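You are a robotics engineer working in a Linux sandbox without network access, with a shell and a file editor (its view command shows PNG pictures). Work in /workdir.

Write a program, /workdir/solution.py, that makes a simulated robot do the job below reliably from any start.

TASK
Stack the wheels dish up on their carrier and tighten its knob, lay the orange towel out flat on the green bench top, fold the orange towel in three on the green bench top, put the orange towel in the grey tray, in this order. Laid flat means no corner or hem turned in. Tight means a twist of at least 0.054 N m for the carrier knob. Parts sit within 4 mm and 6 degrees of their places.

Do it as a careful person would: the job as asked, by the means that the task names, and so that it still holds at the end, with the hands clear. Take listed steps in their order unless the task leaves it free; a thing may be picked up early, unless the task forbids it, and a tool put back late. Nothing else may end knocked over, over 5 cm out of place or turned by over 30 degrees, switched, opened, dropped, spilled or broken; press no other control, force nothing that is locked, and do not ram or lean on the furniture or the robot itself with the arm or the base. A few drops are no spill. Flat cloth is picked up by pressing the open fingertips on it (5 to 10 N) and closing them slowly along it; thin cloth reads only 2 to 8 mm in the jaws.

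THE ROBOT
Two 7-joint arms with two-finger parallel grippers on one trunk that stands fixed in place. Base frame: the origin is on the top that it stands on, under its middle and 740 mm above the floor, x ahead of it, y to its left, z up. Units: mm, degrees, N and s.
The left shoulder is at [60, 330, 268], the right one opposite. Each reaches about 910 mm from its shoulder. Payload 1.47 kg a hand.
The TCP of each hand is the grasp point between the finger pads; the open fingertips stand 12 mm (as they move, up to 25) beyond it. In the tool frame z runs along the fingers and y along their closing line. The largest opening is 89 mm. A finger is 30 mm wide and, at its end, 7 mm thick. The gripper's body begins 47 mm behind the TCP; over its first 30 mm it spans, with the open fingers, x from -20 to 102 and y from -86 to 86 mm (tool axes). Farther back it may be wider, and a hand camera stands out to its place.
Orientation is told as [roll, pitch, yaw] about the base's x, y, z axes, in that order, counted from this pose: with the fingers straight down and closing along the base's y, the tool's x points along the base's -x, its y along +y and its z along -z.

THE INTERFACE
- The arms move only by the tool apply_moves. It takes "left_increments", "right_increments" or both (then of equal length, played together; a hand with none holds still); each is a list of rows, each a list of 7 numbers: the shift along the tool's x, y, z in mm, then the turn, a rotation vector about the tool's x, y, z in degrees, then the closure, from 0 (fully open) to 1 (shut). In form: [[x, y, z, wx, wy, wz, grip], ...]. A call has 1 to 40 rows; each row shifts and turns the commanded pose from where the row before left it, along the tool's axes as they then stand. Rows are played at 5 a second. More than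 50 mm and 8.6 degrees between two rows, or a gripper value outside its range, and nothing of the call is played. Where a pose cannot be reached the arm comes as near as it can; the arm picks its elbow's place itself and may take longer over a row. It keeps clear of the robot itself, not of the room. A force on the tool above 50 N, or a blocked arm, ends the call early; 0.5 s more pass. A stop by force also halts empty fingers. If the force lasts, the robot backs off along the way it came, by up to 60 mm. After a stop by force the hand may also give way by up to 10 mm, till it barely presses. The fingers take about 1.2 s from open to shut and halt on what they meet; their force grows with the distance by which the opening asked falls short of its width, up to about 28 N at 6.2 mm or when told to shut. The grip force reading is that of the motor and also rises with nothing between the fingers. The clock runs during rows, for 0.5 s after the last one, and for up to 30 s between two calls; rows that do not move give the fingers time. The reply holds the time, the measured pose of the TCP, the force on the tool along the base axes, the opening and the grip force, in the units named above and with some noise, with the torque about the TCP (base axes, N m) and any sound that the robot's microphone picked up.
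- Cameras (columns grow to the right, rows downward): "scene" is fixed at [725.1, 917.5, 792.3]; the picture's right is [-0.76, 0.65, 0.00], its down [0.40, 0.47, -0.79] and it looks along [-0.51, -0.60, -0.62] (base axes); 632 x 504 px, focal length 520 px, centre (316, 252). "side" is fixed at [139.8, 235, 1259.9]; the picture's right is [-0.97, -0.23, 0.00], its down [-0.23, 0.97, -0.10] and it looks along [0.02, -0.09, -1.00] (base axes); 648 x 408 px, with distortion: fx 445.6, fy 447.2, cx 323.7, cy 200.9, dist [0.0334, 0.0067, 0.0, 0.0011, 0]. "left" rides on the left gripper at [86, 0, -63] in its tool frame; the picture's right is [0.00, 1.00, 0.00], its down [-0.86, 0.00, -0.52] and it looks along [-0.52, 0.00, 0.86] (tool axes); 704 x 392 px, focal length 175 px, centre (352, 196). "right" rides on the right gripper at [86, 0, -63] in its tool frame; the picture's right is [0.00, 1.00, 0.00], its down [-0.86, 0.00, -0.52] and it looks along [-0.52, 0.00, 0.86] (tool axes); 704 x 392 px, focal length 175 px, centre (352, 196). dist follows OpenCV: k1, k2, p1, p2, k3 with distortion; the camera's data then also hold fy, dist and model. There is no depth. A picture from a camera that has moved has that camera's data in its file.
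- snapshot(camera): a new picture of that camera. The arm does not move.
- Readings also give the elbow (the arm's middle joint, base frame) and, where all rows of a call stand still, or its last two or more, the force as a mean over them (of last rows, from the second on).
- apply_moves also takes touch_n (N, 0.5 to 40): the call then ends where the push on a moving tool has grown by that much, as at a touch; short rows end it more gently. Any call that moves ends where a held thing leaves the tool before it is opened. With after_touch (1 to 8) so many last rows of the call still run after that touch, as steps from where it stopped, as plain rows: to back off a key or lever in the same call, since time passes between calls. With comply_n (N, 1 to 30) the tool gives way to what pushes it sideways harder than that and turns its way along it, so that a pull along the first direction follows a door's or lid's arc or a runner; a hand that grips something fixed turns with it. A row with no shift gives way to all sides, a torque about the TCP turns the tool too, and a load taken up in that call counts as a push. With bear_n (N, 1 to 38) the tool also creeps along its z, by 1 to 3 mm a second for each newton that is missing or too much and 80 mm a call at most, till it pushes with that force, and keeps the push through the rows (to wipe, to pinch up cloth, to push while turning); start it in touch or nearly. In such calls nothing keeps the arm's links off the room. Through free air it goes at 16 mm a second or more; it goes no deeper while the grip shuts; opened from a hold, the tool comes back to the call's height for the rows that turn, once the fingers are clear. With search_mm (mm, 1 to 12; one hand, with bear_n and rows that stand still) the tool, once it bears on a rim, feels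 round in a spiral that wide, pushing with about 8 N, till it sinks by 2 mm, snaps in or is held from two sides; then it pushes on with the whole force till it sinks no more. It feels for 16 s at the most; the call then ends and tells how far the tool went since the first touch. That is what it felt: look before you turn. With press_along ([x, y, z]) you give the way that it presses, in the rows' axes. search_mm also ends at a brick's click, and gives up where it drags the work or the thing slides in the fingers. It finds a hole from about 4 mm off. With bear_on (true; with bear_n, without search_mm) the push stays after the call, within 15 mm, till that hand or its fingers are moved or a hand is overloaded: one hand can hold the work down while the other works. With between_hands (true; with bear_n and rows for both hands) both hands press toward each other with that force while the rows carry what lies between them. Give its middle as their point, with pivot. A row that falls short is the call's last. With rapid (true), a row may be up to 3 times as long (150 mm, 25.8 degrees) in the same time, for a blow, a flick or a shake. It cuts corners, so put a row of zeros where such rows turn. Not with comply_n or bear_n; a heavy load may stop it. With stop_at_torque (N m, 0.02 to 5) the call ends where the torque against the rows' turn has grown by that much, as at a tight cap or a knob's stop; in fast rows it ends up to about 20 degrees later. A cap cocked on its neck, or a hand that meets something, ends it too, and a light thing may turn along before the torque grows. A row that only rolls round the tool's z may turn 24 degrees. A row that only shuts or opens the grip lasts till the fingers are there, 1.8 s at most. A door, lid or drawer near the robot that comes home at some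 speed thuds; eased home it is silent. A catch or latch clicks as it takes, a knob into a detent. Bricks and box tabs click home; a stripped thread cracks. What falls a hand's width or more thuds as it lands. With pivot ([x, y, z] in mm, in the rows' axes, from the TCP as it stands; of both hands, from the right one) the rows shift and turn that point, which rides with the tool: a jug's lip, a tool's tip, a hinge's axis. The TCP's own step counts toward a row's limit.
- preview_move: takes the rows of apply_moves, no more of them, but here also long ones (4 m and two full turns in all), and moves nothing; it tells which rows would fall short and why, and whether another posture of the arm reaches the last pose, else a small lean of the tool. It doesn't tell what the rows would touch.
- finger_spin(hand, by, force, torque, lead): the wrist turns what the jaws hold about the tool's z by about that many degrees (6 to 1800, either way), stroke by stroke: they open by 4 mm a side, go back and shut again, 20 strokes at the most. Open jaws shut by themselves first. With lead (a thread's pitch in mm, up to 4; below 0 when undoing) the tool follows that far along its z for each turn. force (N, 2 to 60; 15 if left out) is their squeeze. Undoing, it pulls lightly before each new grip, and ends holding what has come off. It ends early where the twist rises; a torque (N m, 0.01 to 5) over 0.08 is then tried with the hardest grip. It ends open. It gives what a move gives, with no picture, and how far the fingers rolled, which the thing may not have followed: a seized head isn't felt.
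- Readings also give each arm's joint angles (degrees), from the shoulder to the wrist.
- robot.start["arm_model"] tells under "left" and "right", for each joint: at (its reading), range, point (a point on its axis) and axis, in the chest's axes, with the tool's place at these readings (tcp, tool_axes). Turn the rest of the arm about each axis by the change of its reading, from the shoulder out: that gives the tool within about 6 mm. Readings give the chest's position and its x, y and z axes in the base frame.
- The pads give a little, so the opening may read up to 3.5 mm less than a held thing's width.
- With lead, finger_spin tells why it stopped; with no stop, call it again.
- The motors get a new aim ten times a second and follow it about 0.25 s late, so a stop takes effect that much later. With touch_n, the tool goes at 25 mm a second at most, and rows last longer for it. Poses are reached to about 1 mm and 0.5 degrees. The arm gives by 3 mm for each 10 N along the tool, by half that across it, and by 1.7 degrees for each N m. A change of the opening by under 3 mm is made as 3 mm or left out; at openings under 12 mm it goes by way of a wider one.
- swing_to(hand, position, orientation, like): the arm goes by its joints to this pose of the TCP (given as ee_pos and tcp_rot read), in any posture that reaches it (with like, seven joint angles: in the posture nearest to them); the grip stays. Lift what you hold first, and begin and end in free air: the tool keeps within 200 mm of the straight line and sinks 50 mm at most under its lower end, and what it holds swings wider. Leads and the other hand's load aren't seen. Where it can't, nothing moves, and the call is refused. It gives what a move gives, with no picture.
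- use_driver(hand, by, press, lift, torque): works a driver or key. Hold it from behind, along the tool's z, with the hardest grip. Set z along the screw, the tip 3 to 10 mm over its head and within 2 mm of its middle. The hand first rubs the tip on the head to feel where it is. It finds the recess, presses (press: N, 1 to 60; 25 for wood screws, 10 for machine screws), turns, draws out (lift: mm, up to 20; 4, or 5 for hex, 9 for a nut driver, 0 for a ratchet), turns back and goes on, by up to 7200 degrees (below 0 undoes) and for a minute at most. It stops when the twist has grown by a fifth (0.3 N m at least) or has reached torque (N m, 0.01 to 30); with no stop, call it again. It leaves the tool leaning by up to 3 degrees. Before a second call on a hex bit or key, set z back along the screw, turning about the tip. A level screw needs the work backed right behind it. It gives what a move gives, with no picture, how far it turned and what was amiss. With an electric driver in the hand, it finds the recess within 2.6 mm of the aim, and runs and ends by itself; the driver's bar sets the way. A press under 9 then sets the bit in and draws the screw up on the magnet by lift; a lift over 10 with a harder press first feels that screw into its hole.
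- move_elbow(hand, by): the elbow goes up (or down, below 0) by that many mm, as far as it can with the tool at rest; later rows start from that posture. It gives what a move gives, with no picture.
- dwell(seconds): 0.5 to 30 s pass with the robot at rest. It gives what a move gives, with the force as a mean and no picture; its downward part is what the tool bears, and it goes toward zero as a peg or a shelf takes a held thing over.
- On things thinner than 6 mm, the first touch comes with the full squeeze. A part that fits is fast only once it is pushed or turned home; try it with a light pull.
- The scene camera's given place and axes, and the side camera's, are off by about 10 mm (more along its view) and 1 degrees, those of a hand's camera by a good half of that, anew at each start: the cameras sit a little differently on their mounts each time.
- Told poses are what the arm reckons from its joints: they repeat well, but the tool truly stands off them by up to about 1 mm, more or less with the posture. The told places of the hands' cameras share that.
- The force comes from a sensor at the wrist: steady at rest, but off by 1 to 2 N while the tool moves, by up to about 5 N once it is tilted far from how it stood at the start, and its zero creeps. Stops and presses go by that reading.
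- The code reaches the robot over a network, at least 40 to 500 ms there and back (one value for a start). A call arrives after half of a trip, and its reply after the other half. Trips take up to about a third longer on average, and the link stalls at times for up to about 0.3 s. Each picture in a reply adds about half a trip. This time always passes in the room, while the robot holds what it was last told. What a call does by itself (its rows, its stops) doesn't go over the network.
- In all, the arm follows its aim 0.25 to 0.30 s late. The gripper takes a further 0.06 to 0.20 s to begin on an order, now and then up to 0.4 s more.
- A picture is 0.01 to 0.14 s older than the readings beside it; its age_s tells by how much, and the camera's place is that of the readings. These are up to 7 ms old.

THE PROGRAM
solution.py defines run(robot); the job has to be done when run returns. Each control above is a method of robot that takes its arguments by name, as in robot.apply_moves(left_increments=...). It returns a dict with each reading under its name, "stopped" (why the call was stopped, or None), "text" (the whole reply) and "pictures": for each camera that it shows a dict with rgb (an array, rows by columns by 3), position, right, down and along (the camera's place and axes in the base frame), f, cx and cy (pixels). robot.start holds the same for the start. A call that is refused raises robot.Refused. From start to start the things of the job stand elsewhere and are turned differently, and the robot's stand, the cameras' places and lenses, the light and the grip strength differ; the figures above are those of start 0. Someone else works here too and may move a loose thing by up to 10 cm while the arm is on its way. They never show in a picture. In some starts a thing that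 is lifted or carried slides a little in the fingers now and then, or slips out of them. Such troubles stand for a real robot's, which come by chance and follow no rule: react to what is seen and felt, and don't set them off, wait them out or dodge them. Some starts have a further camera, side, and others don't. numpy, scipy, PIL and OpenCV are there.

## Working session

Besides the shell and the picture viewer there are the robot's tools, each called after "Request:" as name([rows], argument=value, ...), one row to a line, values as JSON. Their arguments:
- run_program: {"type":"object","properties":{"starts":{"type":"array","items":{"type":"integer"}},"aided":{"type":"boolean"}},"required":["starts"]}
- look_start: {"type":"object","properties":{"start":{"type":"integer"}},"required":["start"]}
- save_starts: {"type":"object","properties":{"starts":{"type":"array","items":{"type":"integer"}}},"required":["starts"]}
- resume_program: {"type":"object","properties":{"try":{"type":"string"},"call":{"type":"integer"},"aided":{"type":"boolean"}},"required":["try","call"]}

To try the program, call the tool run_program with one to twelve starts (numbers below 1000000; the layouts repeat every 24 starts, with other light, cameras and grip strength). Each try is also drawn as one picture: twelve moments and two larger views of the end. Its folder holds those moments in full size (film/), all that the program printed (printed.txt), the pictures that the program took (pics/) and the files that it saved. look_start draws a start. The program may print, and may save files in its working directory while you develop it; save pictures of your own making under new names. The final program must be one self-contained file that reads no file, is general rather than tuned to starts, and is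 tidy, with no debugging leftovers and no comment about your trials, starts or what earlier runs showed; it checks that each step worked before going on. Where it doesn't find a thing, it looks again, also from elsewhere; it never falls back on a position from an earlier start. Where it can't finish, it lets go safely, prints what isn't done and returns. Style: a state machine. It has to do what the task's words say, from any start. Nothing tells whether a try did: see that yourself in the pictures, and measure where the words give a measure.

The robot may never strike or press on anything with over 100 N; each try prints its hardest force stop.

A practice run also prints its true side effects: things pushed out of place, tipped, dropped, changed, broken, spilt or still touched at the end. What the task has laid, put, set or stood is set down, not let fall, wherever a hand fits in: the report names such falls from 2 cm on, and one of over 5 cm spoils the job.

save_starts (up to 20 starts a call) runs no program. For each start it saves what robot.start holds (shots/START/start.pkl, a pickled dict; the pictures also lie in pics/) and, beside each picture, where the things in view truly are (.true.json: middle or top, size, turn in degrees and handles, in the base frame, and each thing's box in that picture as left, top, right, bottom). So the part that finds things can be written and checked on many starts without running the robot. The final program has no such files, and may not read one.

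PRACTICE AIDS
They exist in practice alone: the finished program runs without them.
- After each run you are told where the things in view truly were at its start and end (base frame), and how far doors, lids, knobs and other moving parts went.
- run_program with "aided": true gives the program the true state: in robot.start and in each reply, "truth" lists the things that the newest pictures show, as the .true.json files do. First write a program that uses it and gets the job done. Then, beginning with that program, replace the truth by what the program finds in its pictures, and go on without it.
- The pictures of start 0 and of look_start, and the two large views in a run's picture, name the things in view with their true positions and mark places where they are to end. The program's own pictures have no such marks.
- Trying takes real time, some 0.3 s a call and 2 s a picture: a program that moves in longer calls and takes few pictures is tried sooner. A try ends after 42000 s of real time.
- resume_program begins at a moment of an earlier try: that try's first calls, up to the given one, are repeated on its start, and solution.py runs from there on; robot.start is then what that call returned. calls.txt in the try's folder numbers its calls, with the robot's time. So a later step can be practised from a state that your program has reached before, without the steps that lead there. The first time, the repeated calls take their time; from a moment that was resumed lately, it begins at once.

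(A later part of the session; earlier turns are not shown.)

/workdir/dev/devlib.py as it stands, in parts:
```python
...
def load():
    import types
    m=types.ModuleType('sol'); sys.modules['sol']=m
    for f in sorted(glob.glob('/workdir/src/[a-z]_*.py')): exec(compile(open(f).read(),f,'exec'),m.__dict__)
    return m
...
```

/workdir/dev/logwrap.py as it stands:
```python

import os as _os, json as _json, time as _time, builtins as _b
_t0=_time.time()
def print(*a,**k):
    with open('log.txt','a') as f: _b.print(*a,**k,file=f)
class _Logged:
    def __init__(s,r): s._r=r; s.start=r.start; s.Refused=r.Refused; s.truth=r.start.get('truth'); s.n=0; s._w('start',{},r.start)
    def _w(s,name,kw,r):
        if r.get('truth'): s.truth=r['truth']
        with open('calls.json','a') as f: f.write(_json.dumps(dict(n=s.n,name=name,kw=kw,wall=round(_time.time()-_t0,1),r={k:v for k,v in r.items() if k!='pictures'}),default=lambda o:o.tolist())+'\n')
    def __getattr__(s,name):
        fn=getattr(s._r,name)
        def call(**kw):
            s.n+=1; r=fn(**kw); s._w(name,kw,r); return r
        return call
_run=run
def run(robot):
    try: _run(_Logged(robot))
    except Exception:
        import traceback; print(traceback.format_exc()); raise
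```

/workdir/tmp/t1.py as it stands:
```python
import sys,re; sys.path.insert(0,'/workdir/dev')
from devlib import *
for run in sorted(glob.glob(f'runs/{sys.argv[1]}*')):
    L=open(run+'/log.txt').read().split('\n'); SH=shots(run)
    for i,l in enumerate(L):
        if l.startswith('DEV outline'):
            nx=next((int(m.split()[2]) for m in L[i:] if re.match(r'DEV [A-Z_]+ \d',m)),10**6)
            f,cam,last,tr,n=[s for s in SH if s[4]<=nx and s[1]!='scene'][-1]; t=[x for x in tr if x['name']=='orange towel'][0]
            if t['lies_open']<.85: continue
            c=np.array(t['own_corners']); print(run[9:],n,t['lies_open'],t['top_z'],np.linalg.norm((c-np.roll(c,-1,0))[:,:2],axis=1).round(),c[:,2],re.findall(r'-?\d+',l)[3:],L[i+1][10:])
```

```bash
cd /workdir; cat src/e_cloth.py src/f_towel.py src/z_run.py; cat dev/x6.py; cat dev/build.sh; ls dev
```

```text
# ---------------------------------------------------------------------------- handling cloth

TIP = (0.0, 0.0, tip_length(0.0))
PINCH_OPENING, PINCH_FORCE = 34.0, 6.5

# Where a hand pinches the cloth, and the bearing of the hem there, from the right hand to the left.
Hold = namedtuple("Hold", "point hem")

# A station is [x, y, z, bearing, span]: the middle between the fingertips that hold a hem, the
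# bearing from the right hand to the left, and their distance, which is 0 for a single hand.


def pinch_options(hand, hold, floor, blocks, opening):
    """The best poses, with their scores, in which the fingers stand on the cloth and close across its hem."""
    side, twist, tilt = (grid.ravel() for grid in np.meshgrid(
        (0.0, 180.0), np.arange(-60.0, 61.0, 15.0), np.arange(-30.0, 31.0, 7.5)))
    ahead = azimuth(hand, hold.point)
    heading = ahead + wrap(hold.hem + 90.0 - 90.0 * SIDE[hand] + side + twist - ahead)
    edge = TIP + np.outer(np.sign(tilt), (9.0, 0.0, 0.0))
    poses = pose_holding(at_height(hold.point, floor), edge, heading, compass(heading) * tilt[:, None])
    room = Body(hand, np.stack([poses, raised(poses, 60.0)]), opening).room(blocks).min(0)
    scores = np.minimum(room, 15.0) + 3.0 * np.minimum(room, 3.0) - 0.12 * np.abs(twist) - 0.4 * np.abs(tilt) - side / 45.0
    best = np.argsort(-scores)[:30]
    return poses[best], scores[best] - 24.0


def plan_pinch(cell, holds, opening=PINCH_OPENING):
    """(score, pose of each hand) for taking these holds; the score is 0 at best."""
    options = {hand: pinch_options(hand, hold, cell.floor(hold.point), cell.blocks(), opening) for hand, hold in holds.items()}
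    if len(holds) == 1:
        (hand, (poses, scores)), = options.items()
        return scores[0], {hand: poses[0]}
    (left, left_scores), (right, right_scores) = options["left"], options["right"]
    gaps = Body("left", left[:, None], opening).gap_to(Body("right", right[None], opening))
    scores = left_scores[:, None] + right_scores + 2.0 * np.minimum(gaps + 8.0, 0.0)
    row, column = np.unravel_index(scores.argmax(), scores.shape)
    return scores.max(), {"left": left[row], "right": right[column]}


def cheapest_chain(costs, options, start):
    """The index of one option for each step, so that their costs and the changes between them are least."""
    changes = 0.004 * length(options[:, None] - options) ** 2
    total, came_from = costs[0] + 0.004 * length(options - start) ** 2, []
    for cost in costs[1:]:
        sums = total[:, None] + changes
        came_from.append(sums.argmin(0))
        total = sums.min(0) + cost
    chain = [total.argmin()]
    for links in reversed(came_from):
        chain.append(links[chain[-1]])
    return chain[::-1]


def closely_spaced(stations, step=45.0):
    """The stations after the first, with more between those that lie far apart."""
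    stations = np.asarray(stations, float)
    counts = np.ceil(np.abs(np.diff(stations, axis=0) * [1, 1, 1, 3, 0.5]).max(1) / step + 1e-6).astype(int)
    return np.concatenate([resampled(stations[index:index + 2], count + 1)[1:] for index, count in enumerate(counts)])


class Clasp:
    """One hand or both holding a hem."""

    WRISTS = np.array([(twist, x, y) for twist in range(-75, 76, 25) for x in range(-48, 49, 12)
                       for y in range(-48, 49, 12) if math.hypot(x, y) < 55], float)

    def __init__(self, cell, holds, poses):
        self.cell, self.arms, self.holds, self.poses = cell, cell.arms, holds, dict(poses)
        tips = np.array([point_on(poses[hand], TIP) for hand in HANDS if hand in poses])
        line = tips[0, :2] - tips[-1, :2]
        hem = bearing(line) if len(holds) == 2 else next(iter(holds.values())).hem
        self.station = np.array([*tips.mean(0), hem, length(line)])
        self.to_hem = {hand: poses[hand][3] - hem - wrap(hold.hem - hem) for hand, hold in holds.items()}

    def plan(self, stations, lean=(0.0, 0.0)):
        """(score, path of each hand) through the stations, with the wrists turned aside no more than needed."""
        stations = closely_spaced([self.station, *stations])
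        steps, twists, leans = np.arange(len(stations)), self.WRISTS[:, 0], self.WRISTS[:, 1:]
        wanted = np.linspace(0.0, 1.0, len(steps))[:, None, None] * lean
        unease = 0.05 * np.abs(twists) + (0.06 + 0.3 * (stations[:, 2:3] < 40.0)) * length(leans - wanted)
        poses, bodies, rooms, paths, scores = {}, {}, {}, {}, {}
        for hand in self.holds:
            tips = stations[:, :3] + np.pad(SIDE[hand] * stations[:, 4:] / 2 * compass(stations[:, 3]), ((0, 0), (0, 1)))
            poses[hand] = pose_holding(tips[:, None], TIP, stations[:, 3:4] + self.to_hem[hand] + twists, leans)
            bodies[hand] = Body(hand, poses[hand], PINCH_OPENING)
            rooms[hand] = bodies[hand].room(self.cell.blocks())
        for hand in (2 * list(self.holds))[:2 * len(self.holds) - 1]:
            room, start = rooms[hand], self.poses[hand][3:] - (self.station[3] + self.to_hem[hand], 0.0, 0.0)
            if OTHER[hand] in paths:
                other = Body(OTHER[hand], paths[OTHER[hand]][:, None], PINCH_OPENING)
                room = np.minimum(room, bodies[hand].gap_to(other) + 10.0)
            chain = cheapest_chain(unease + np.maximum(12.0 - room, 0.0), self.WRISTS, start)
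            paths[hand] = poses[hand][steps, chain]
            scores[hand] = min(room[steps, chain].min() - 8.0, 0.0) - unease[steps, chain].mean()
        return sum(scores.values()), paths

    def carry(self, stations, lean=(0.0, 0.0), step=28.0):
        score, paths = self.plan(stations, lean)
        print("DEV carry", round(score, 1), np.round(stations[-1]))
        if score < -70.0:
            raise Setback("there is no clear way for the towel")
        stopped = self.arms.follow(paths, step=step)
        if stopped or any(length(self.arms.pose(hand) - path[-1]) > 12.0 for hand, path in paths.items()):
            raise Setback(stopped or "an arm fell short with the towel")
        self.station, self.poses = np.array(stations[-1], float), {hand: path[-1] for hand, path in paths.items()}

    def shift(self, *shifts, **how):
        """Move the hands alike, by each of the shifts from where they are."""
        return self.arms.follow({hand: [shifted(self.arms.aim[hand], by) for by in shifts] for hand in self.holds}, **how)

    def is_holding(self):
        return all(self.arms.holds(hand) for hand in self.holds)

    def take(self, outline, opening=PINCH_OPENING):
        """Press the open fingertips on the cloth and close them; tell whether every hand has it."""
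        cell, arms = self.cell, self.arms
        cell.go({hand: raised(pose, 60.0) for hand, pose in self.poses.items()}, opening=opening)
        hand = next(iter(self.holds))
        if not outline.is_still_in(cell.look(hand), self.holds[hand].point):
            return False
        arms.aim.update({hand: arms.pose(hand) for hand in self.holds})
        arms.follow({hand: [raised(pose, 14.0), pose] for hand, pose in self.poses.items()}, step=(16.0, 4.0))
        for _ in range(3):
            lack = {hand: PINCH_FORCE - arms.force(hand)[2] for hand in self.holds}
            print("DEV press", lack)
            if max(map(abs, lack.values())) < 2.0:
                break
            arms.follow({hand: [raised(arms.aim[hand], -0.3 * lack[hand])] for hand in self.holds})
        self.shift(*[(0.0, 0.0)] * 5, opening=[*np.linspace(opening, 14.0, 4)[1:], 0.0, 0.0])
        print("DEV pinch", [arms.width(hand) for hand in self.holds], [pose.round() for pose in self.poses.values()])
        if not self.is_holding():
            self.let_go()
        return self.is_holding()

    def stretch(self):
        """Part the hands until the hem between them is just taut."""
        arms, outward = self.arms, compass(self.station[3]) / 2
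        arms.follow({hand: [shifted(arms.aim[hand], SIDE[hand] * outward * (TOWEL_LENGTH - self.station[4]))] for hand in HANDS},
                    step=3.0, touch_n=2.0)
        self.poses = dict(arms.aim)
        self.station[4] = length(point_on(self.poses["left"], TIP) - point_on(self.poses["right"], TIP)) - 4.0

    def let_go(self, way=(0.0, 0.0)):
        """Open the fingers, stroke out the hem along `way` and rise."""
        self.shift((0.0, 0.0), (0.0, 0.0), way, (*way, 70.0), opening=PINCH_OPENING, step=(9.0, 9.0, 9.0, 25.0))


def lay_stations(centre, way, hem, span, hang, floor, drag):
    """Stations that lay a hanging cloth down round the centre, the hands going the given way."""
    profile = np.array([(-0.08, 1.07), (0.0, 0.97), (0.34, 0.8), (0.6, 0.6), (0.78, 0.42), (0.93, 0.18), (1.0, 0.08)])
    along, heights = np.vstack([profile * (hang - 25.0) - (drag, 0.0), (hang - 25.0, 4.0)]).T
    places = centre + np.outer(along - hang / 2, compass(way))
    return np.column_stack([places, heights + floor, np.broadcast_to((hem, span), places.shape)])


def approach(cell, start, goal, hang):
    """Stations that bring a hanging cloth from one station to above another, clear of tray and carrier."""
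    stations = resampled([start, goal], 9)
    near = min(Block(station[:2], 0.0, 0.0, (station[4] / 2 + 30.0, 30.0), station[3]).gap(cell.carrier) for station in stations)
    stations[1:-1, 2] = hang + (STACK_TOP if near < WHEEL_RADIUS else TRAY_HEIGHT)
    return [np.array([*start[:2], stations[1, 2] / 2 + start[2] / 2, *start[3:]]), stations[1], stations[-2]]


def choose_site(cell, hang, span):
    """The best free place to lay the towel: clear of things, and with its corners in easy reach."""
    pitch = 5.0
    grid = level_grid((-50.0, -560.0), (600.0, 620.0), pitch, 0.0)[..., :2]
    clearance, around = cell.clearance(grid).astype(np.float32), level_grid((-210, -210), (211, 211), pitch, 0.0)
    best = (-math.inf, None)
    for angle in np.arange(-75.0, 76.0, 5.0):
        shape = Block((0.0, 0.0), 0.0, 0.0, (hang / 2, span / 2), angle).gap(around) < pitch / 2
        free = cv2.erode(clearance, shape.astype(np.uint8), borderValue=-100.0)
        score = 0.6 * np.minimum(free, 50.0) + 2.5 * np.minimum(free, 18.0) - 0.1 * abs(angle) - 0.01 * length(grid - cell.towel)
        for hand, corner in zip(2 * HANDS, oblong_corners(Oblong(0.0, angle, hang, span), 15.0)):
            own, other, trunk, carrier = (length(grid + corner - place[:2]) for place in (
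                SHOULDER[hand], SHOULDER[OTHER[hand]], np.zeros(2), cell.carrier))
            strains = (260.0 - own, own - 620.0, 240.0 - other, 170.0 - trunk, 150.0 - carrier)
            score -= 0.003 * sum(np.maximum(strain, 0.0) ** 2 for strain in strains)
        if score.max() > best[0]:
            best = (score.max(), Oblong(grid.reshape(-1, 2)[score.argmax()], angle, hang, span))
    return best[1]


# --------------------------------------------------------------------------------- the towel

HEM_INSET = 12.0  # of a pinch, from the edge of the cloth
FOLDED_LENGTHS = (TOWEL_LENGTH, TOWEL_LENGTH * 2 / 3, TOWEL_LENGTH / 3)
BUNDLE_OPENING = 46.0


def corner_hold(corner, line):
    """A hold just inside the corner, across whichever of its sides runs more nearly along the line."""
    turn = min((wrap(bearing(arm) - line, 180.0) for arm in corner.arms), key=abs)
    return Hold(corner.point + corner.inward * (17.0 if corner.merit > 0.6 else 23.0), line + turn)


def pair_merit(outline, one, two):
    """How much two corners look like the ends of one short hem."""
    line, apart = two.point - one.point, length(two.point - one.point)
    aimed = [max(arm @ unit(way * line) for arm in corner.arms) for corner, way in ((one, 1), (two, -1))]
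    steps = (one.index - two.index) % len(outline.points)
    run = Outline.STEP * min(steps, len(outline.points) - steps)
    whole = math.exp(-((apart - TOWEL_WIDTH) / 14.0) ** 2 - ((run - apart) / 25.0) ** 2)
    return (one.merit + two.merit + 0.4 * sum(aimed) + whole
            - max(run - 290.0, 0.0) / 70.0 - max(170.0 - run, 0.0) / 50.0 - max(apart - 275.0, 0.0) / 100.0)


class TowelWork:
    """The states that lay the towel out, fold it and put it in the tray."""

    def __init__(self, cell):
        self.cell, self.arms = cell, cell.arms
        self.outline = self.shape = None
        self.folds = self.spreads = 0
        self.was_flat = self.is_stowed = False

    # Sensing.

    def see_towel(self):
        cell = self.cell
        long_way = self.outline.box.angle if self.outline else 0.0
        for z in (245.0, 300.0):
            self.outline = Outline(cell.look_down_on(cell.nearer_hand(cell.towel), cell.towel, z, long_way), cell.towel)
            moved = length(self.outline.box.centre - cell.towel)
            cell.towel, long_way = self.outline.box[:2]
            if self.outline.is_whole and moved < 90.0:
                break
        print("DEV outline", np.round([*cell.towel, *self.outline.box[1:], self.outline.area / 816.0]), self.outline.is_whole)

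    def has_shape(self, folds):
        """Whether the outline is that of the towel after so many folds; notes it with its angle along the folding."""
        box = self.outline.box
        if folds and abs(wrap(box.angle - self.shape.angle, 180.0)) > 45.0:
            box = Oblong(box.centre, box.angle + 90.0, box.width, box.length)
        if folds:
            box = box._replace(angle=self.shape.angle + wrap(box.angle - self.shape.angle, 180.0))
        self.shape, slack = box, 24.0 if folds else 11.0
        lack = max(-self.outline.depth(corner) for corner in oblong_corners(box))
        print("DEV shape", folds, round(lack), round(self.outline.area / (box.length * box.width), 3))
        return (max(abs(box.length - FOLDED_LENGTHS[folds]), abs(box.width - TOWEL_WIDTH), lack) < slack
                and self.outline.area > (0.8 if folds else 0.95) * box.length * box.width)

    # Planning.

    def choose_corners(self):
        """A clasp of two corners that share a hem, else of the best single corner."""
        cell, corners = self.cell, self.outline.corners()
        pairs = sorted(((pair_merit(self.outline, one, two), one, two) for one in corners for two in corners
                        if length(one.point - two.point) > 140.0 and abs(bearing(one.point - two.point) - 90.0) < 89.0),
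                       key=lambda pair: -pair[0])
        options = [(merit, {"left": corner_hold(one, bearing(one.point - two.point)),
                            "right": corner_hold(two, bearing(one.point - two.point))})
                   for merit, one, two in pairs[:5] if self.spreads % 5 != 4]
        options += [(0.5 * corner.merit, {hand: corner_hold(corner, bearing(corner.inward) + 90.0)})
                    for corner in corners for hand in HANDS]
        plans = [(merit, holds, *plan_pinch(cell, holds)) for merit, holds in options]
        merit, holds, score, poses = max(plans, key=lambda plan: plan[0] + 0.012 * plan[2] + 0.03 * min(plan[2] + 35.0, 0.0))
        print("DEV corners", round(merit, 2), round(score), [hold.point.round() for hold in holds.values()])
        return Clasp(cell, holds, poses)

    def lay_options(self, clasp, site, floor=0.0, drag=40.0):
        """(whether the cloth stays the same side up, stations) for each way to lay the hanging cloth on the site."""
        hem, span = clasp.station[3:]
        hems = [hem + wrap(site.angle + 90.0 - hem)] if span else [
            hem + wrap(site.angle + 90.0 - hem, 180.0) + turn for turn in (-180.0, 0.0, 180.0)]
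        for end in hems:
            for side in (-90.0, 90.0):
                lay = lay_stations(site.centre, end + side, end, span, site.length, floor, drag)
                yield side, lay

    def fold_options(self):
        """(clasp, stations, way) for each way to make the next fold."""
        shape = self.shape
        travel = shape.length * 2 / 3 - 4.0 if self.folds == 0 else shape.length - 4.0
        for inset in FOLD_INSETS:
            for way in (shape.angle, shape.angle + 180.0)[self.folds:]:
                start = shape.centre - compass(way) * (shape.length / 2 - HEM_INSET)
                for hem in (hem for hem in (wrap(way + 90.0), wrap(way - 90.0)) if abs(wrap(hem - 90.0)) < 110.0):
                    holds = {hand: Hold(self.inside_hem(start + SIDE[hand] * compass(hem) * (shape.width / 2 - inset), way), hem)
                             for hand in HANDS}
                    score, poses = plan_pinch(self.cell, holds)
                    clasp = Clasp(self.cell, holds, poses)
                    yield score - 0.1 * inset, clasp, fold_stations(clasp.station, way, travel), way

    def inside_hem(self, point, way, inset=HEM_INSET):
        """The point on the line through the given one that lies `inset` inside the outline."""
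        line = point + np.outer(np.arange(-30.0, 30.0), compass(way))
        return next((place for place in line if self.outline.depth(place) >= 0.0), point) + inset * compass(way)

    # States.

    def check_towel(self):
        if self.cell.towel is None:
            raise Setback("the towel is not in view")
        self.see_towel()
        self.folds = next((folds for folds in range(self.folds, 0, -1) if self.has_shape(folds)), 0)
        if self.folds == 2:
            return State.STOW_TOWEL
        if self.folds == 0:
            self.was_flat = self.has_shape(0) and self.cell.clearance(self.outline.points).min() > -4.0
        return State.FOLD_TOWEL if self.was_flat else State.SPREAD_TOWEL

    def spread_towel(self):
        """Lift the towel by two corners, let it hang out and lay it down on a free place."""
        cell, clasp = self.cell, self.choose_corners()
        self.spreads += 1
        if not clasp.take(self.outline):
            return State.CHECK_TOWEL
        clasp.carry(lift_stations(clasp.station, cell.towel, TOWEL_LENGTH))
        outward = -90.0 * np.sign(wrap(bearing(cell.towel - np.mean([hold.point for hold in clasp.holds.values()], 0)) - clasp.station[3]))
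        if len(clasp.holds) == 2:
            clasp.stretch()
        if not clasp.is_holding():
            raise Setback("the towel slipped out")
        sides = (TOWEL_WIDTH, TOWEL_LENGTH) if clasp.station[4] > TOWEL_WIDTH else (TOWEL_LENGTH, TOWEL_WIDTH)
        site = choose_site(cell, *sides)
        print("DEV site", np.round([*site.centre, site.angle, clasp.station[4]]))
        ways = [(side, [*approach(cell, clasp.station, lay[0], site.length), *lay]) for side, lay in self.lay_options(clasp, site)]
        side, stations = max(ways, key=lambda way: clasp.plan(way[1])[0] + SAME_SIDE_BONUS * (way[0] == outward))
        clasp.carry(stations)
        clasp.let_go(compass(stations[-1][3] + side) * (0.0 if side == outward else 40.0))
        cell.towel = site.centre
        return State.CHECK_TOWEL

    def fold_towel(self):
        """Carry one short hem over by two thirds, then the other over to the first crease."""
        options = sorted(self.fold_options(), key=lambda option: -option[0])[:5]
        _, clasp, stations, way = max(options, key=lambda option: option[0] + option[1].plan(option[2])[0])
        if clasp.take(self.outline):
            self.folds, self.shape = self.folds + 1, self.shape._replace(angle=way - 180.0 * self.folds)
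            clasp.carry(stations, lean=FOLD_LEAN * compass(way), step=20.0)
            clasp.let_go(FOLD_STROKE * compass(way))
        return State.CHECK_TOWEL

    def stow_towel(self):
        """Take the folded towel by one end and lay it along the tray."""
        cell, shape = self.cell, self.shape
        if cell.tray is None or not cell.see_tray(cell.look_down_on(cell.nearer_hand(cell.tray.centre), cell.tray.centre, 280.0, cell.tray.angle)):
            raise Setback("the tray is not where it was")
        bed, options = Oblong(cell.tray.centre, cell.tray.angle, shape.width, shape.length), []
        for inward in (shape.angle + 90.0, shape.angle - 90.0):
            point = self.inside_hem(shape.centre - compass(inward) * shape.width / 2, inward, 17.0)
            for hand in HANDS:
                holds = {hand: Hold(point, inward + 90.0)}
                score, poses = plan_pinch(cell, holds, BUNDLE_OPENING)
                clasp = Clasp(cell, holds, poses)
                lift = lift_stations(clasp.station, shape.centre, bed.length)
                for side, lay in self.lay_options(clasp, bed, TRAY_FLOOR + 4.0, 10.0):
                    if side > 0:
                        stations = [*lift, *approach(cell, lift[-1], lay[0], bed.length), *lay]
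                        options.append((score + clasp.plan(stations)[0] - 0.02 * abs(lay[0, 3] - lift[0][3]), clasp, stations))
        _, clasp, stations = max(options, key=lambda option: option[0])
        if not clasp.take(self.outline, BUNDLE_OPENING):
            return State.CHECK_TOWEL
        clasp.carry(stations)
        clasp.let_go()
        cell.towel = bed.centre
        return State.CHECK_TRAY

    def check_tray(self):
        self.see_towel()
        self.is_stowed = self.has_shape(2)
        return State.DONE


def lift_stations(station, middle, hang):
    """Stations that draw a lying cloth up over its middle without dragging it."""
    return [np.array([*(station[:2] + part * (middle - station[:2])), z, *station[3:]])
            for part, z in ((0.0, station[2] + 35.0), (0.3, 0.55 * hang), (1.0, hang + 15.0))]


def fold_stations(station, way, travel):
    """Stations that carry a hem over by `travel`; the pinch has gathered some of the cloth."""
    reach = travel / 2 - HEM_INSET - PINCH_OPENING / 2
    return [np.array([*(station[:2] + compass(way) * reach * (1.0 - x)), 6.0 + 0.8 * reach * z, *station[3:]])
            for x, z in compass(np.arange(22.5, 181.0, 22.5))]


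FOLD_INSETS = (15.0, 35.0, 55.0)
FOLD_LEAN, FOLD_STROKE, SAME_SIDE_BONUS = 0.0, 50.0, 12.0


# ----------------------------------------------------------------------------- state machine

MOST_VISITS = {State.FREE_HANDS: 12, State.SET_ASIDE: 14, State.SPREAD_TOWEL: 16, State.STOW_TOWEL: 6}


class Job:
    def __init__(self, robot):
        self.robot, self.cell = robot, Cell(robot)
        self.carrier, self.towel = CarrierWork(self.cell), TowelWork(self.cell)
        self.handlers = {
            State.SURVEY: self.survey,
            State.CHECK_CARRIER: self.carrier.check_carrier,
            State.PICK_PART: self.carrier.pick_part,
            State.SET_ASIDE: self.carrier.set_aside,
            State.BRING_OVER_ROD: self.carrier.bring_over_rod,
            State.THREAD_WHEEL: self.carrier.thread_wheel,
            State.START_KNOB: self.carrier.start_knob,
            State.TIGHTEN_KNOB: self.carrier.tighten_knob,
            State.CHECK_TOWEL: self.towel.check_towel,
            State.SPREAD_TOWEL: self.towel.spread_towel,
            State.FOLD_TOWEL: self.towel.fold_towel,
            State.STOW_TOWEL: self.towel.stow_towel,
            State.CHECK_TRAY: self.towel.check_tray,
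            State.FREE_HANDS: self.free_hands,
        }

    def survey(self):
        self.cell.survey()
        if self.cell.carrier is None:
            raise Setback("the carrier is not in view")
        return State.CHECK_TOWEL if self.carrier.knob_is_tight else State.CHECK_CARRIER

    def free_hands(self):
        self.cell.free_hands()
        return State.SURVEY

    def step(self, state):
        """Run one state and return the next."""
        try:
            return self.handlers[state]()
        except (Setback, self.robot.Refused) as trouble:
            print(f"{state.name}: {trouble}")
            return State.SET_ASIDE if state is State.BRING_OVER_ROD and self.carrier.holds_part() else State.FREE_HANDS

    def undone(self):
        steps = {"stack the wheels": self.cell.stacked == WHEEL_COUNT, "tighten the knob": self.carrier.knob_is_tight,
                 "lay the towel out flat": self.towel.was_flat, "fold the towel in three": self.towel.folds == 2,
                 "put the towel in the tray": self.towel.is_stowed}
        return [step for step, done in steps.items() if not done]

    def run(self):
        state, visits = State.SURVEY, Counter()
        while state is not State.DONE and visits[state] < MOST_VISITS.get(state, 40):
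            visits[state] += 1
            print("DEV", state.name, self.robot.n, self.cell.arms.reading["clock"], self.cell.stacked, self.cell.carrier)
            state = self.step(state)
        try:
            self.cell.free_hands()
            self.cell.go({})
        except (Setback, self.robot.Refused) as trouble:
            print(f"The arms are not parked: {trouble}")
        print("Not done: " + ", ".join(self.undone()) if self.undone() else "The job is done.")


def run(robot):
    Job(robot).run()

import re as _re
_start=int(_re.search(r'start(\d+)',_os.getcwd()).group(1))
if _start>=24:
    _survey=Job.survey
    def _skip(self):
        self.carrier.knob_is_tight=True
        return _survey(self)
    Job.survey=_skip
MOST_VISITS.update({State.SPREAD_TOWEL:4,State.FOLD_TOWEL:4,State.FREE_HANDS:4,State.STOW_TOWEL:2,State.SET_ASIDE:6,State.PICK_PART:22,State.TIGHTEN_KNOB:4})
if _start in (32,33,40,0): FOLD_LEAN=35.0
if _start in (56,31): FOLD_STROKE=0.0
if _start in (39,): FOLD_INSETS=(55.0,)
_lg=Clasp.let_go
def _lg2(self,*a):
    self.cell.robot.snapshot(camera=next(iter(self.holds)))
    _lg(self,*a)
    self.cell.robot.snapshot(camera=next(iter(self.holds)))
Clasp.let_go=_lg2
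_st=Clasp.stretch
def _st2(self):
    _st(self); self.cell.robot.snapshot(camera='scene')
Clasp.stretch=_st2
#!/bin/bash
# build.sh dev|final
cd /workdir
if [ "$1" = final ]; then cat src/[a-z]_*.py | grep -v '"DEV\|# DEV' > solution.py; else cat src/[a-z]_*.py dev/logwrap.py $2 > solution.py; fi
python3 -m py_compile solution.py && wc -l solution.py
base0.py
brief.py
build.sh
devlib.py
dry.py
e1.py
e2.py
e3.py
ed.py
fake.py
logwrap.py
mont.py
show.py
tops.py
x6.py
zoom.py
```

```bash
cd /workdir; python3 - <<'E'
import json,glob
f=sorted(glob.glob('shots/0/pics/*side.true.json'))[0]
d=json.load(open(f))
for t in (d if isinstance(d,list) else d.get('things',d)):
    s=json.dumps(t)
    if 'towel' in s or 'tray' in s: print(s[:1500])
E
python3 tmp/t1.py 006; cat dev/logwrap.py; cat dev/tops.py; ls runs
```

```text
{"name": "orange towel", "centre": [328.0, -2.0, 16.0], "corners": [[444.0, -60.0, 22.0], [436.0, 109.0, 1.0], [277.0, 48.0, 11.0], [268.0, -96.0, 8.0]], "top_z": 55.0, "own_corners": [[314.0, -66.0, 1.0], [235.0, -38.0, 1.0], [436.0, 109.0, 1.0], [444.0, -60.0, 22.0]], "lies_open": 0.34, "box": [239, 119, 322, 179]}
{"name": "grey tray", "top": [319.0, -248.0, 4.0], "size": [190.0, 320.0], "yaw": 117.0}
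{"name": "grey tray", "centre": [319.0, -248.0, 13.0], "size": [200.0, 330.0, 25.0], "yaw": 117.0, "tilt": 0, "foot_top_z": [0.0, 25.0], "box": [248, 22, 372, 113]}
start17 288 0.89 15.0 [257. 287. 252. 281.] [1. 1. 1. 1.] ['317', '263', '98'] 0 6 0.956
start24 65 0.96 15.0 [247. 342. 252. 328.] [1. 1. 7. 1.] ['348', '256', '104'] 0 10 0.959
start24 81 0.96 15.0 [252. 347. 256. 326.] [1. 1. 5. 0.] ['347', '259', '106'] 0 6 0.965
start31 41 0.88 23.0 [255. 354. 178. 275.] [1. 5. 1. 2.] ['349', '256', '96'] 0 78 0.88
start31 60 0.94 19.0 [246. 289. 252. 335.] [ 1. 19.  3.  1.] ['342', '260', '103'] 0 19 0.941
start32 59 0.89 20.0 [246. 265. 248. 310.] [1. 1. 1. 1.] ['331', '256', '98'] 0 24 0.94
start32 72 0.86 27.0 [238. 250. 249. 301.] [1. 1. 2. 1.] ['323', '268', '96'] 0 23 0.908
start32 86 0.91 16.0 [250. 289. 251. 312.] [1. 1. 6. 1.] ['329', '264', '101'] 0 14 0.95
start33 63 0.88 22.0 [255. 335. 185. 346.] [1. 1. 1. 1.] ['349', '251', '95'] 0 24 0.889
start39 49 0.89 23.0 [230. 245. 217. 286.] [ 1.  1. 16.  3.] ['328', '255', '97'] 0 27 0.949
start39 69 0.89 26.0 [222. 240. 248. 312.] [7. 2. 1. 1.] ['334', '294', '99'] 0 54 0.825
start39 88 0.91 21.0 [210. 259. 250. 311.] [ 1.  1.  6. 14.] ['350', '265', '102'] 0 43 0.898
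start39 106 0.95 19.0 [227. 319. 246. 305.] [1. 1. 9. 9.] ['364', '259', '105'] 0 34 0.903
start40 39 0.96 18.0 [252. 324. 224. 346.] [ 1.  3.  1. 13.] ['350', '261', '105'] 0 21 0.94
start40 54 0.98 12.0 [253. 344. 244. 345.] [ 1.  1.  1. 10.] ['354', '256', '107'] 0 13 0.959
start40 75 0.94 11.0 [256. 313. 243. 311.] [1. 1. 8. 1.] ['331', '258', '101'] 0 15 0.967
start41 90 0.92 18.0 [236. 345. 246. 327.] [ 8.  1.  8. 10.] ['348', '254', '101'] 0 22 0.932
start56 89 0.92 16.0 [229. 350. 245. 322.] [1. 1. 9. 1.] ['350', '258', '103'] 0 20 0.926

import os as _os, json as _json, time as _time, builtins as _b
_t0=_time.time()
def print(*a,**k):
    with open('log.txt','a') as f: _b.print(*a,**k,file=f)
class _Logged:
    def __init__(s,r): s._r=r; s.start=r.start; s.Refused=r.Refused; s.truth=r.start.get('truth'); s.n=0; s._w('start',{},r.start)
    def _w(s,name,kw,r):
        if r.get('truth'): s.truth=r['truth']
        with open('calls.json','a') as f: f.write(_json.dumps(dict(n=s.n,name=name,kw=kw,wall=round(_time.time()-_t0,1),r={k:v for k,v in r.items() if k!='pictures'}),default=lambda o:o.tolist())+'\n')
    def __getattr__(s,name):
        fn=getattr(s._r,name)
        def call(**kw):
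            s.n+=1; r=fn(**kw); s._w(name,kw,r); return r
        return call
_run=run
def run(robot):
    try: _run(_Logged(robot))
    except Exception:
        import traceback; print(traceback.format_exc()); raise
"""rectified top views of the towel at each CHECK, one row a run: tops.py RUN [starts...]"""
import sys,re; sys.path.insert(0,'/workdir/dev')
from devlib import *
S=load(); rows=[]; R=int(os.environ.get('R',215)); K=float(os.environ.get('K',1.5)); N=int(os.environ.get('N',6)); F=int(os.environ.get('F',0))
runs=[f'/workdir/runs/{sys.argv[1]}_start{s}' for s in sys.argv[2:]] or sorted(glob.glob(f'/workdir/runs/{sys.argv[1]}*'))
for run in runs:
    L=open(run+'/log.txt').read().split('\n'); marks=[]; SH=shots(run); ims=[]
    for i,l in enumerate(L):
        if l.startswith('DEV outline'):
            nx=next((int(m.split()[2]) for m in L[i:] if re.match(r'DEV [A-Z_]+ \d',m)),10**6); v=[float(x) for x in re.findall(r'-?\d+\.?',l)]
            seg=[]
            for m in L[i+1:]:
                if m.startswith('DEV outline'): break
                seg.append(m)
            pin=next((m for m in seg if m.startswith('DEV pinch')),''); marks.append((nx,np.array(v[:2]),[[float(x) for x in a.split(',')] for a in re.findall(r'array\(\[(.*?)\]',pin)]))
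    for nx,c,pins in marks[F:][:N]:
        f,cam,last,tr,n=[s for s in SH if s[4]<=nx and s[1]!='scene'][-1]; v=S.View(pic(f)); g=S.level_grid(c-R,c+R,K,2.0)
        im=np.dstack([v.sample(v.picture['rgb'][...,k],g,0) for k in (2,1,0)]).astype(np.uint8); im=np.ascontiguousarray(im.transpose(1,0,2)[::-1,::-1])
        P=lambda p:(int((R-(p[1]-c[1]))/K),int((R-(p[0]-c[0]))/K)); t=[x for x in tr or [] if x['name']=='orange towel']
        for p in pins: d=17*S.compass(p[3]+90); cv2.line(im,P(p[:2]+d),P(p[:2]-d),(255,255,255))
        if t:
            for k,p in enumerate(t[0]['own_corners']): cv2.putText(im,str(k),(P(p)[0]-3,P(p)[1]+3),0,.35,(0,0,0))
        cv2.putText(im,run.split('start')[1]+f' #{n}'+(f" {t[0]['lies_open']} z{t[0]['top_z']:.0f}" if t else ''),(4,14),0,.5,(255,255,255)); ims.append(im)
    if ims: rows+=ims+([] if os.environ.get('C') else [ims[0]*0]*(N-len(ims)))
cv2.imwrite('/workdir/tmp/a.png',grid(rows,int(os.environ.get('C',N))))
002_start8
003_start12
003_start14
003_start19
003_start8
004_start104
004_start11
004_start13
004_start19
004_start32
004_start56
004_start8
004_start80
005_start0
005_start1
005_start10
005_start12
005_start14
005_start16
005_start17
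005_start18
005_start19
005_start3
005_start5
005_start8
006_start0
006_start12
006_start17
006_start24
006_start31
006_start32
006_start33
006_start39
006_start40
006_start41
006_start5
006_start56
```

```bash
cd /workdir; N=5 python3 dev/tops.py 006 24 31 32 40 41; cat dev/devlib.py; cat dev/show.py
```

```text
import sys,glob,json,os,pickle,numpy as np,cv2
np.set_printoptions(precision=1,suppress=True,linewidth=200)
def load():
    import types
    m=types.ModuleType('sol'); sys.modules['sol']=m
    for f in sorted(glob.glob('/workdir/src/[a-z]_*.py')): exec(compile(open(f).read(),f,'exec'),m.__dict__)
    return m
def pic(f):
    d=json.load(open(f[:-4]+'.json')); d={k:(np.array(v) if isinstance(v,list) else v) for k,v in d.items()}; d['rgb']=cv2.imread(f)[:,:,::-1].copy(); return d
def calls(run): return [json.loads(l) for l in open(run+'/calls.json')]
def shots(run):
    """(file, camera, last reading, truth, call number) for each snapshot of a run"""
    fs=[f for f in sorted(glob.glob(run+'/pics/*.png'),key=lambda f:int(os.path.basename(f).split('_')[0])) if '/000_' not in f]; out=[];k=0
    for c in calls(run):
        if 'left_ee_pos' in c['r']: last=c['r']
        if c['name']=='snapshot' and k<len(fs):
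            out.append((fs[k],c['kw']['camera'],last,c['r'].get('truth'),c['n'])); k+=1
    return out
def layout(s):
    th={}
    for f in glob.glob(f'/workdir/shots/{s}/pics/*.true.json'):
        for t in json.load(open(f))['things']:
            t.pop('box',None); th[json.dumps(t)]=t
    return list(th.values())
def grid(ims,cols):
    H=max(i.shape[0] for i in ims);W=max(i.shape[1] for i in ims)
    M=np.zeros((-(-len(ims)//cols)*H,cols*W,3),np.uint8)
    for k,i in enumerate(ims): M[k//cols*H:k//cols*H+i.shape[0],k%cols*W:k%cols*W+i.shape[1]]=i
    return M
import sys; sys.path.insert(0,'/workdir/dev')
from devlib import *
run=glob.glob('/workdir/runs/'+sys.argv[1])[0]; a,b=int(sys.argv[2]),int(sys.argv[3]); hs=sys.argv[4] if len(sys.argv)>4 else 'lr'; J='j' in hs
I=lambda v:'['+' '.join('%.0f'%x for x in v)+']'
F=lambda v:'['+' '.join('%.1f'%x for x in v)+']'
for c in calls(run):
    if not a<=c['n']<=b: continue
    r=c['r']; kw={k:(len(v) if 'incr' in k else v) for k,v in c['kw'].items()}; kw=' '.join(f"{k.replace('_increments','')}={v}" for k,v in kw.items())
    if c['name']=='snapshot':
        print(c['n'],'snap',kw,[ (t['name'][-7:],I(t['centre']),t.get('tilt'),t.get('yaw')) for t in r.get('truth',[]) if 'centre' in t and 'tray' not in t['name'] and 'towel' not in t['name']] if 't' in hs else '',
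              [([I(p) for p in t['own_corners']],t['lies_open'],t['top_z']) for t in r.get('truth',[]) if 'towel' in t['name']] if 'c' in hs else ''); continue
    o=f"{c['n']} t={r['clock']:.0f} {c['name'][:6]} {kw}"
    for h in('left','right'):
        if h[0] in hs and (h in kw or c['name']!='apply_moves'): o+=f" |{h[0]} {F(r[h+'_ee_pos'])} {I(r[h+'_tcp_rot'])} w{r[h+'_gripper_width']}"+(f" J{I(r[h+'_joint angles'])} E{I(r[h+'_elbow'])}" if J else f" F{F(r[h+'_contact_force'])} Tz{r[h+'_wrist_torque'][2]} g{r[h+'_finger_force']:.0f}")
    print(o,(r['stopped'] or '')[:70], '; '.join(l[:200] for l in r['text'].split('\n') if not l.startswith(('left_','right_','chest','clock','stopped','hardest','stops so')) and 'joints allow' not in l))
```

View /workdir/tmp/a.png

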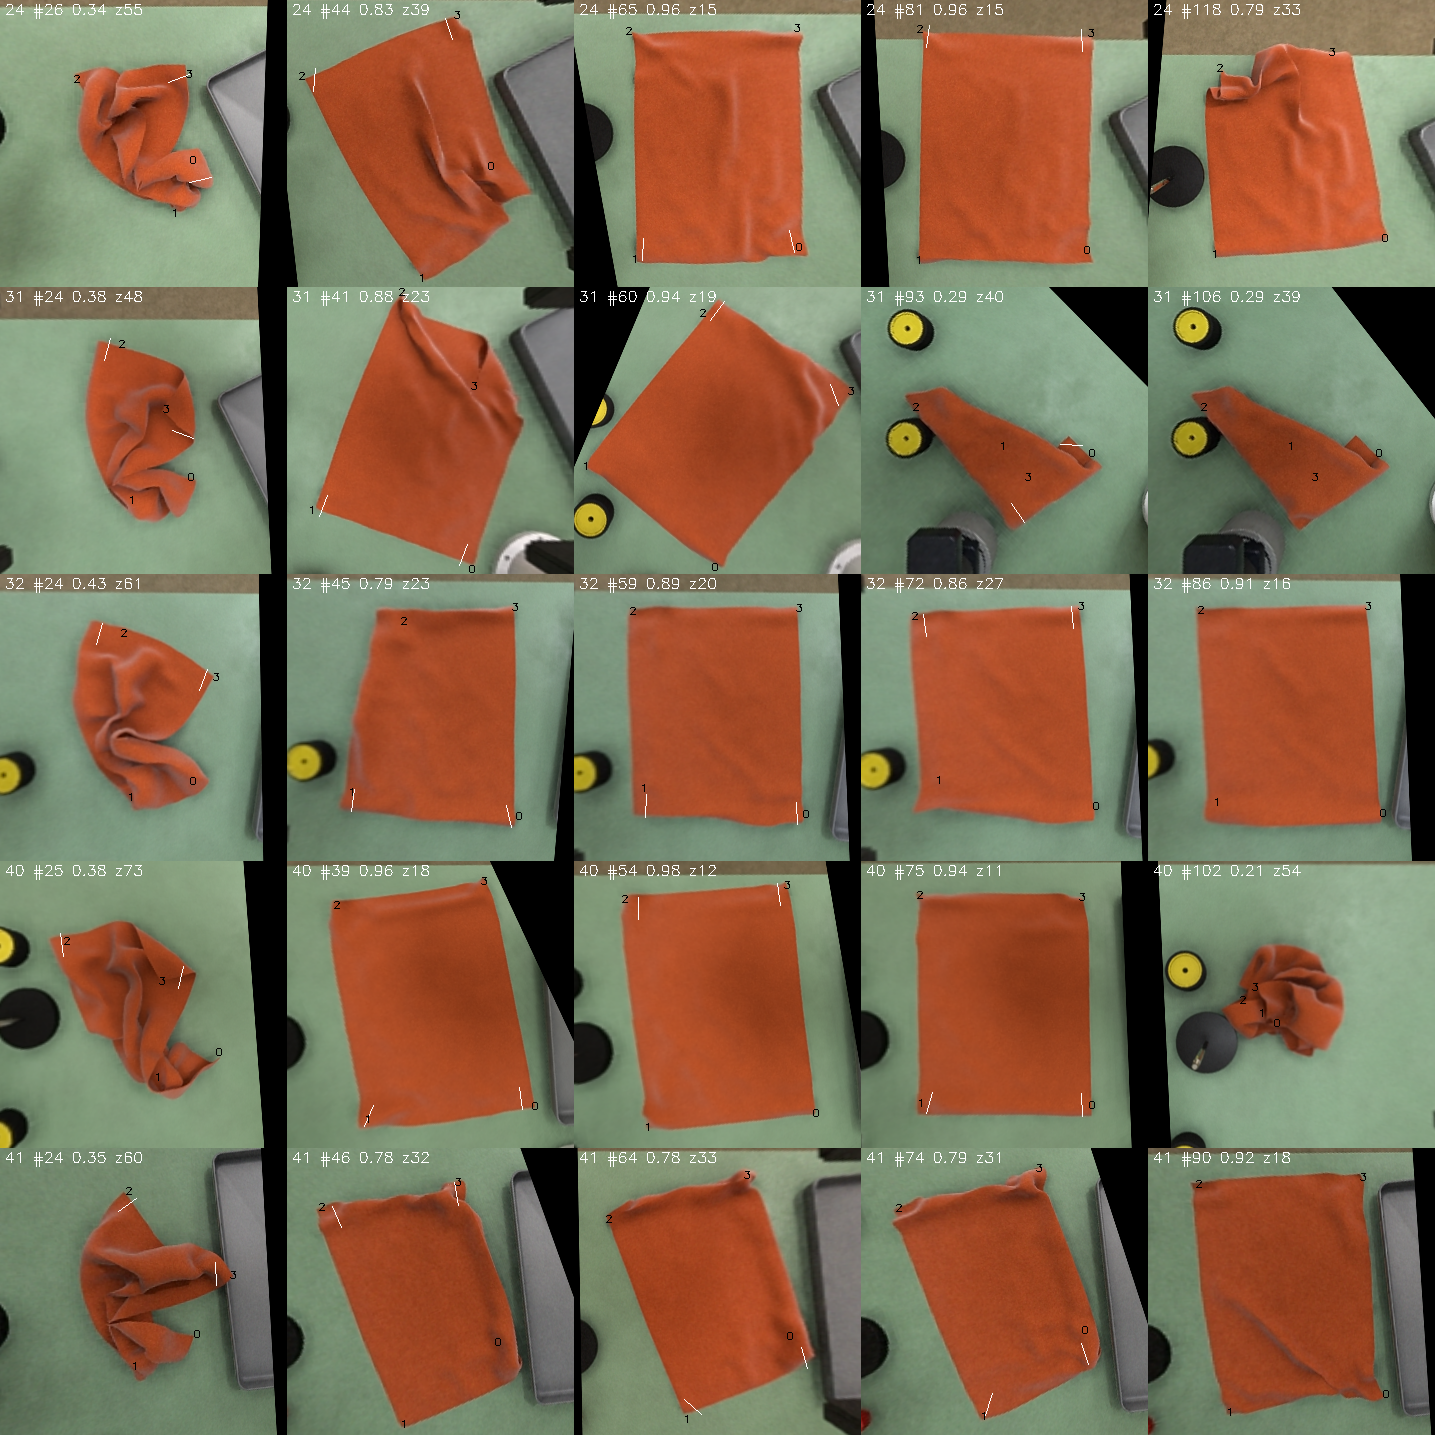

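```bash
cd /workdir; python3 dev/show.py 006_start0 83 91 lj; echo; python3 dev/show.py 006_start17 80 88 lj; python3 dev/show.py 006_start17 80 88 rj | cut -c1-170
```

```text
83 t=118 apply_ left=5 touch_n=4.0 |l [182.9 525.7 30.4] [-0 -11 156] w88.8 J[-28 -19 -30 172 -40 33 -44] E[1 329 560]  
84 t=120 apply_ left=1 |l [182.8 525.6 30.5] [-0 -11 156] w55.6 J[-28 -19 -30 173 -40 33 -44] E[0 328 560]  
85 snap camera=left  
86 t=121 apply_ left=3 |l [182.0 524.2 79.8] [-0 -11 156] w55.6 J[-27 -35 -27 171 -35 49 -48] E[-66 293 535]  
87 t=122 apply_ left=14 rapid=True |l [184.2 525.3 115.9] [-1 -11 156] w55.6 J[-26 -42 -25 169 -32 59 -50] E[-95 278 517] stopped in row 3 (left hand): the arm was blocked (forearm on somethin the left forearm leant on something, up to 17 N
88 t=128 apply_ left=25 rapid=True |l [154.9 -81.8 73.6] [-0 -11 156] w55.6 J[42 12 32 131 3 46 48] E[120 239 545]  the left forearm leant on something, up to 5 N
89 t=130 apply_ left=7 touch_n=6.0 |l [155.8 -81.8 40.4] [-0 -11 156] w55.6 J[44 17 30 132 -0 40 49] E[136 221 534]  
90 t=132 apply_ left=10 touch_n=3.0 |l [155.6 -82.0 30.2] [-0 -11 156] w55.6 J[44 19 30 132 -2 39 50] E[141 216 531] stopped in row 7 (left hand): the force on the tool changed by as much 
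91 t=134 apply_ left=4 |l [155.4 -82.0 91.0] [-0 -11 156] w77.6 J[42 10 32 131 4 48 47] E[111 247 549]  

80 t=152 apply_ left=5 touch_n=4.0 |l [128.5 449.4 30.9] [-0 -22 -120] w88.5 J[-34 -26 -34 175 -19 51 14] E[-30 305 551]  
81 t=154 apply_ left=1 |l [128.5 449.5 31.0] [-0 -22 -120] w56.6 J[-34 -26 -34 175 -19 51 14] E[-30 305 551]  
82 snap camera=left  
83 t=156 apply_ left=3 |l [129.0 449.7 81.7] [-0 -22 -120] w56.6 J[-35 -41 -30 173 -19 68 16] E[-83 262 520]  
84 t=158 apply_ left=1 rapid=True |l [126.3 449.1 90.0] [-1 -22 -120] w56.6 J[-35 -42 -29 172 -18 71 16] E[-86 258 517] stopped in row 1 (left hand): the arm was blocked (forearm on somethin the left forearm leant on something, up to 62 N
85 t=162 apply_ left=16 rapid=True |l [414.0 167.2 75.0] [0 -22 -120] w56.6 J[12 5 3 140 30 45 52] E[135 311 556]  the left forearm leant on something, up to 13 N
86 t=165 apply_ left=7 touch_n=6.0 |l [414.0 167.5 41.8] [-0 -22 -120] w56.6 J[12 10 4 140 33 40 49] E[159 305 547]  
87 t=167 apply_ left=11 touch_n=3.0 |l [413.7 167.6 30.9] [-0 -22 -120] w56.6 J[12 12 4 140 34 39 48] E[168 303 544] stopped in row 8 (left hand): the force on the tool changed by as much 
88 t=169 apply_ left=4 |l [414.7 168.0 91.3] [-0 -22 -120] w78.4 J[12 3 3 139 29 48 54] E[124 313 558]  
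80 t=152 apply_ left=5 touch_n=4.0  
81 t=154 apply_ left=1  
82 snap camera=left  
83 t=156 apply_ left=3  
84 t=158 apply_ left=1 rapid=True stopped in row 1 (left hand): the arm was blocked (forearm on somethin the left forearm leant on something, up to 62 N
85 t=162 apply_ left=16 rapid=True  the left forearm leant on something, up to 13 N
86 t=165 apply_ left=7 touch_n=6.0  
87 t=167 apply_ left=11 touch_n=3.0 stopped in row 8 (left hand): the force on the tool changed by as much 
88 t=169 apply_ left=4  
```

```bash
cd /workdir; cat tmp/p1.py; cat dev/fake.py | head -80; cat dev/brief.py
```

```text
import sys,time; sys.path.insert(0,'dev')
from fake import *
for s in range(20):
    c=truth_cell(s); W=S.CarrierWork(c); o=f'{s}:'; A=c.arms
    for h in S.HANDS: A.aim[h]=S.parked(h)
    t0=time.time()
    for k in range(5):
        c.stacked=k
        g,p,direct=W.choose_grasp(); r1,h1=W.pick_heading(g,p)
        other=S.Body(S.OTHER[g.hand],S.parked(S.OTHER[g.hand]),89)
        m1,_=A.route(g.hand,S.grasp_pose(g,p,42,h1),c.blocks(),89,0,other)
        A.aim[g.hand]=S.grasp_pose(g,p,50,h1); r2,h2=W.rod_heading(g)
        c.wheels=[w for w in c.wheels if S.length(w-p)>1]
        if k==4: c.knob=None
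        goal=S.grasp_pose(g,c.carrier,151,h2); m2,_=A.route(g.hand,goal,c.blocks(),56,g.part.radius,other); A.aim[g.hand]=goal; A.aim[S.OTHER[g.hand]]=S.parked(S.OTHER[g.hand])
        o+=f" | {g.hand[0]}{g.tilt:3.0f} {'' if direct else 'RELAY'} {r1:3.0f} {r2:3.0f}"+(f' route {m1:.0f} {m2:.0f}' if min(m1,m2)<0 else '')
    if direct: a,b=W.stroke_range(g.hand,goal); o+=f' stroke {b-a:.0f}'
    print(o,round(time.time()-t0,1))
"""kinematic stand-in for offline planner checks"""
import sys; sys.path.insert(0,'/workdir/dev')
from devlib import *
S=load()
def truth_cell(s):
    d=pickle.load(open(f'/workdir/shots/{s}/start.pkl','rb')); L=layout(s)
    class R: start=d; Refused=RuntimeError; n=0
    c=S.Cell(R)
    T=lambda n:[t for t in L if t['name']==n and 'centre' in t]
    P=lambda t:np.array(t['centre'][:2])
    c.wheels=[P(t) for t in T('dish wheel')]; c.knob=P(T('carrier knob')[0]); c.carrier=P(T('wheel carrier')[0]); c.towel=P(T('orange towel')[0])
    t=T('grey tray')[0]; c.tray=S.Fit(P(t),S.wrap(t['yaw']+90,180),0,1)
    b=[t for t in L if t['name']=='green bench top'][0]; y=b['top'][1]
    B=S.Bench.__new__(S.Bench); B.corners=np.array([[535,y-645],[535,y+645],[-175,y+645],[-175,y-645.]]); B.inward=S.turned(S.unit(np.roll(B.corners,-1,0)-B.corners),90.); B.low,B.high=B.corners.min(0),B.corners.max(0); c.bench=B
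    c.truth=L
    return c
import sys,glob,re,os,json
for d in sorted(glob.glob(f'/workdir/runs/{sys.argv[1]}*'),key=lambda d:int(re.search(r'start(\d+)',d).group(1))):
    if not os.path.exists(d+'/log.txt'): continue
    o=[]
    for l in open(d+'/log.txt'):
        w=l.split()
        if not w: continue
        if w[0]=='DEV' and w[1].isupper(): o.append(''.join(x[0]+x[1].lower() for x in w[1].split('_'))+w[2])
        elif w[0]=='DEV' and w[1]=='slid': o.append('s%.1f'%float(w[2]))
        elif w[0]=='DEV': 
            if len(sys.argv)>3: o.append('{'+' '.join(w[1:])[:150]+'}')
        else: o.append('['+l.strip()[:110]+']')
    last=json.loads(open(d+'/calls.json').readlines()[-1])
    print(os.path.basename(d),'wall',last['wall'],' '.join(o)[:int(sys.argv[2]) if len(sys.argv)>2 else 900]); print()
```

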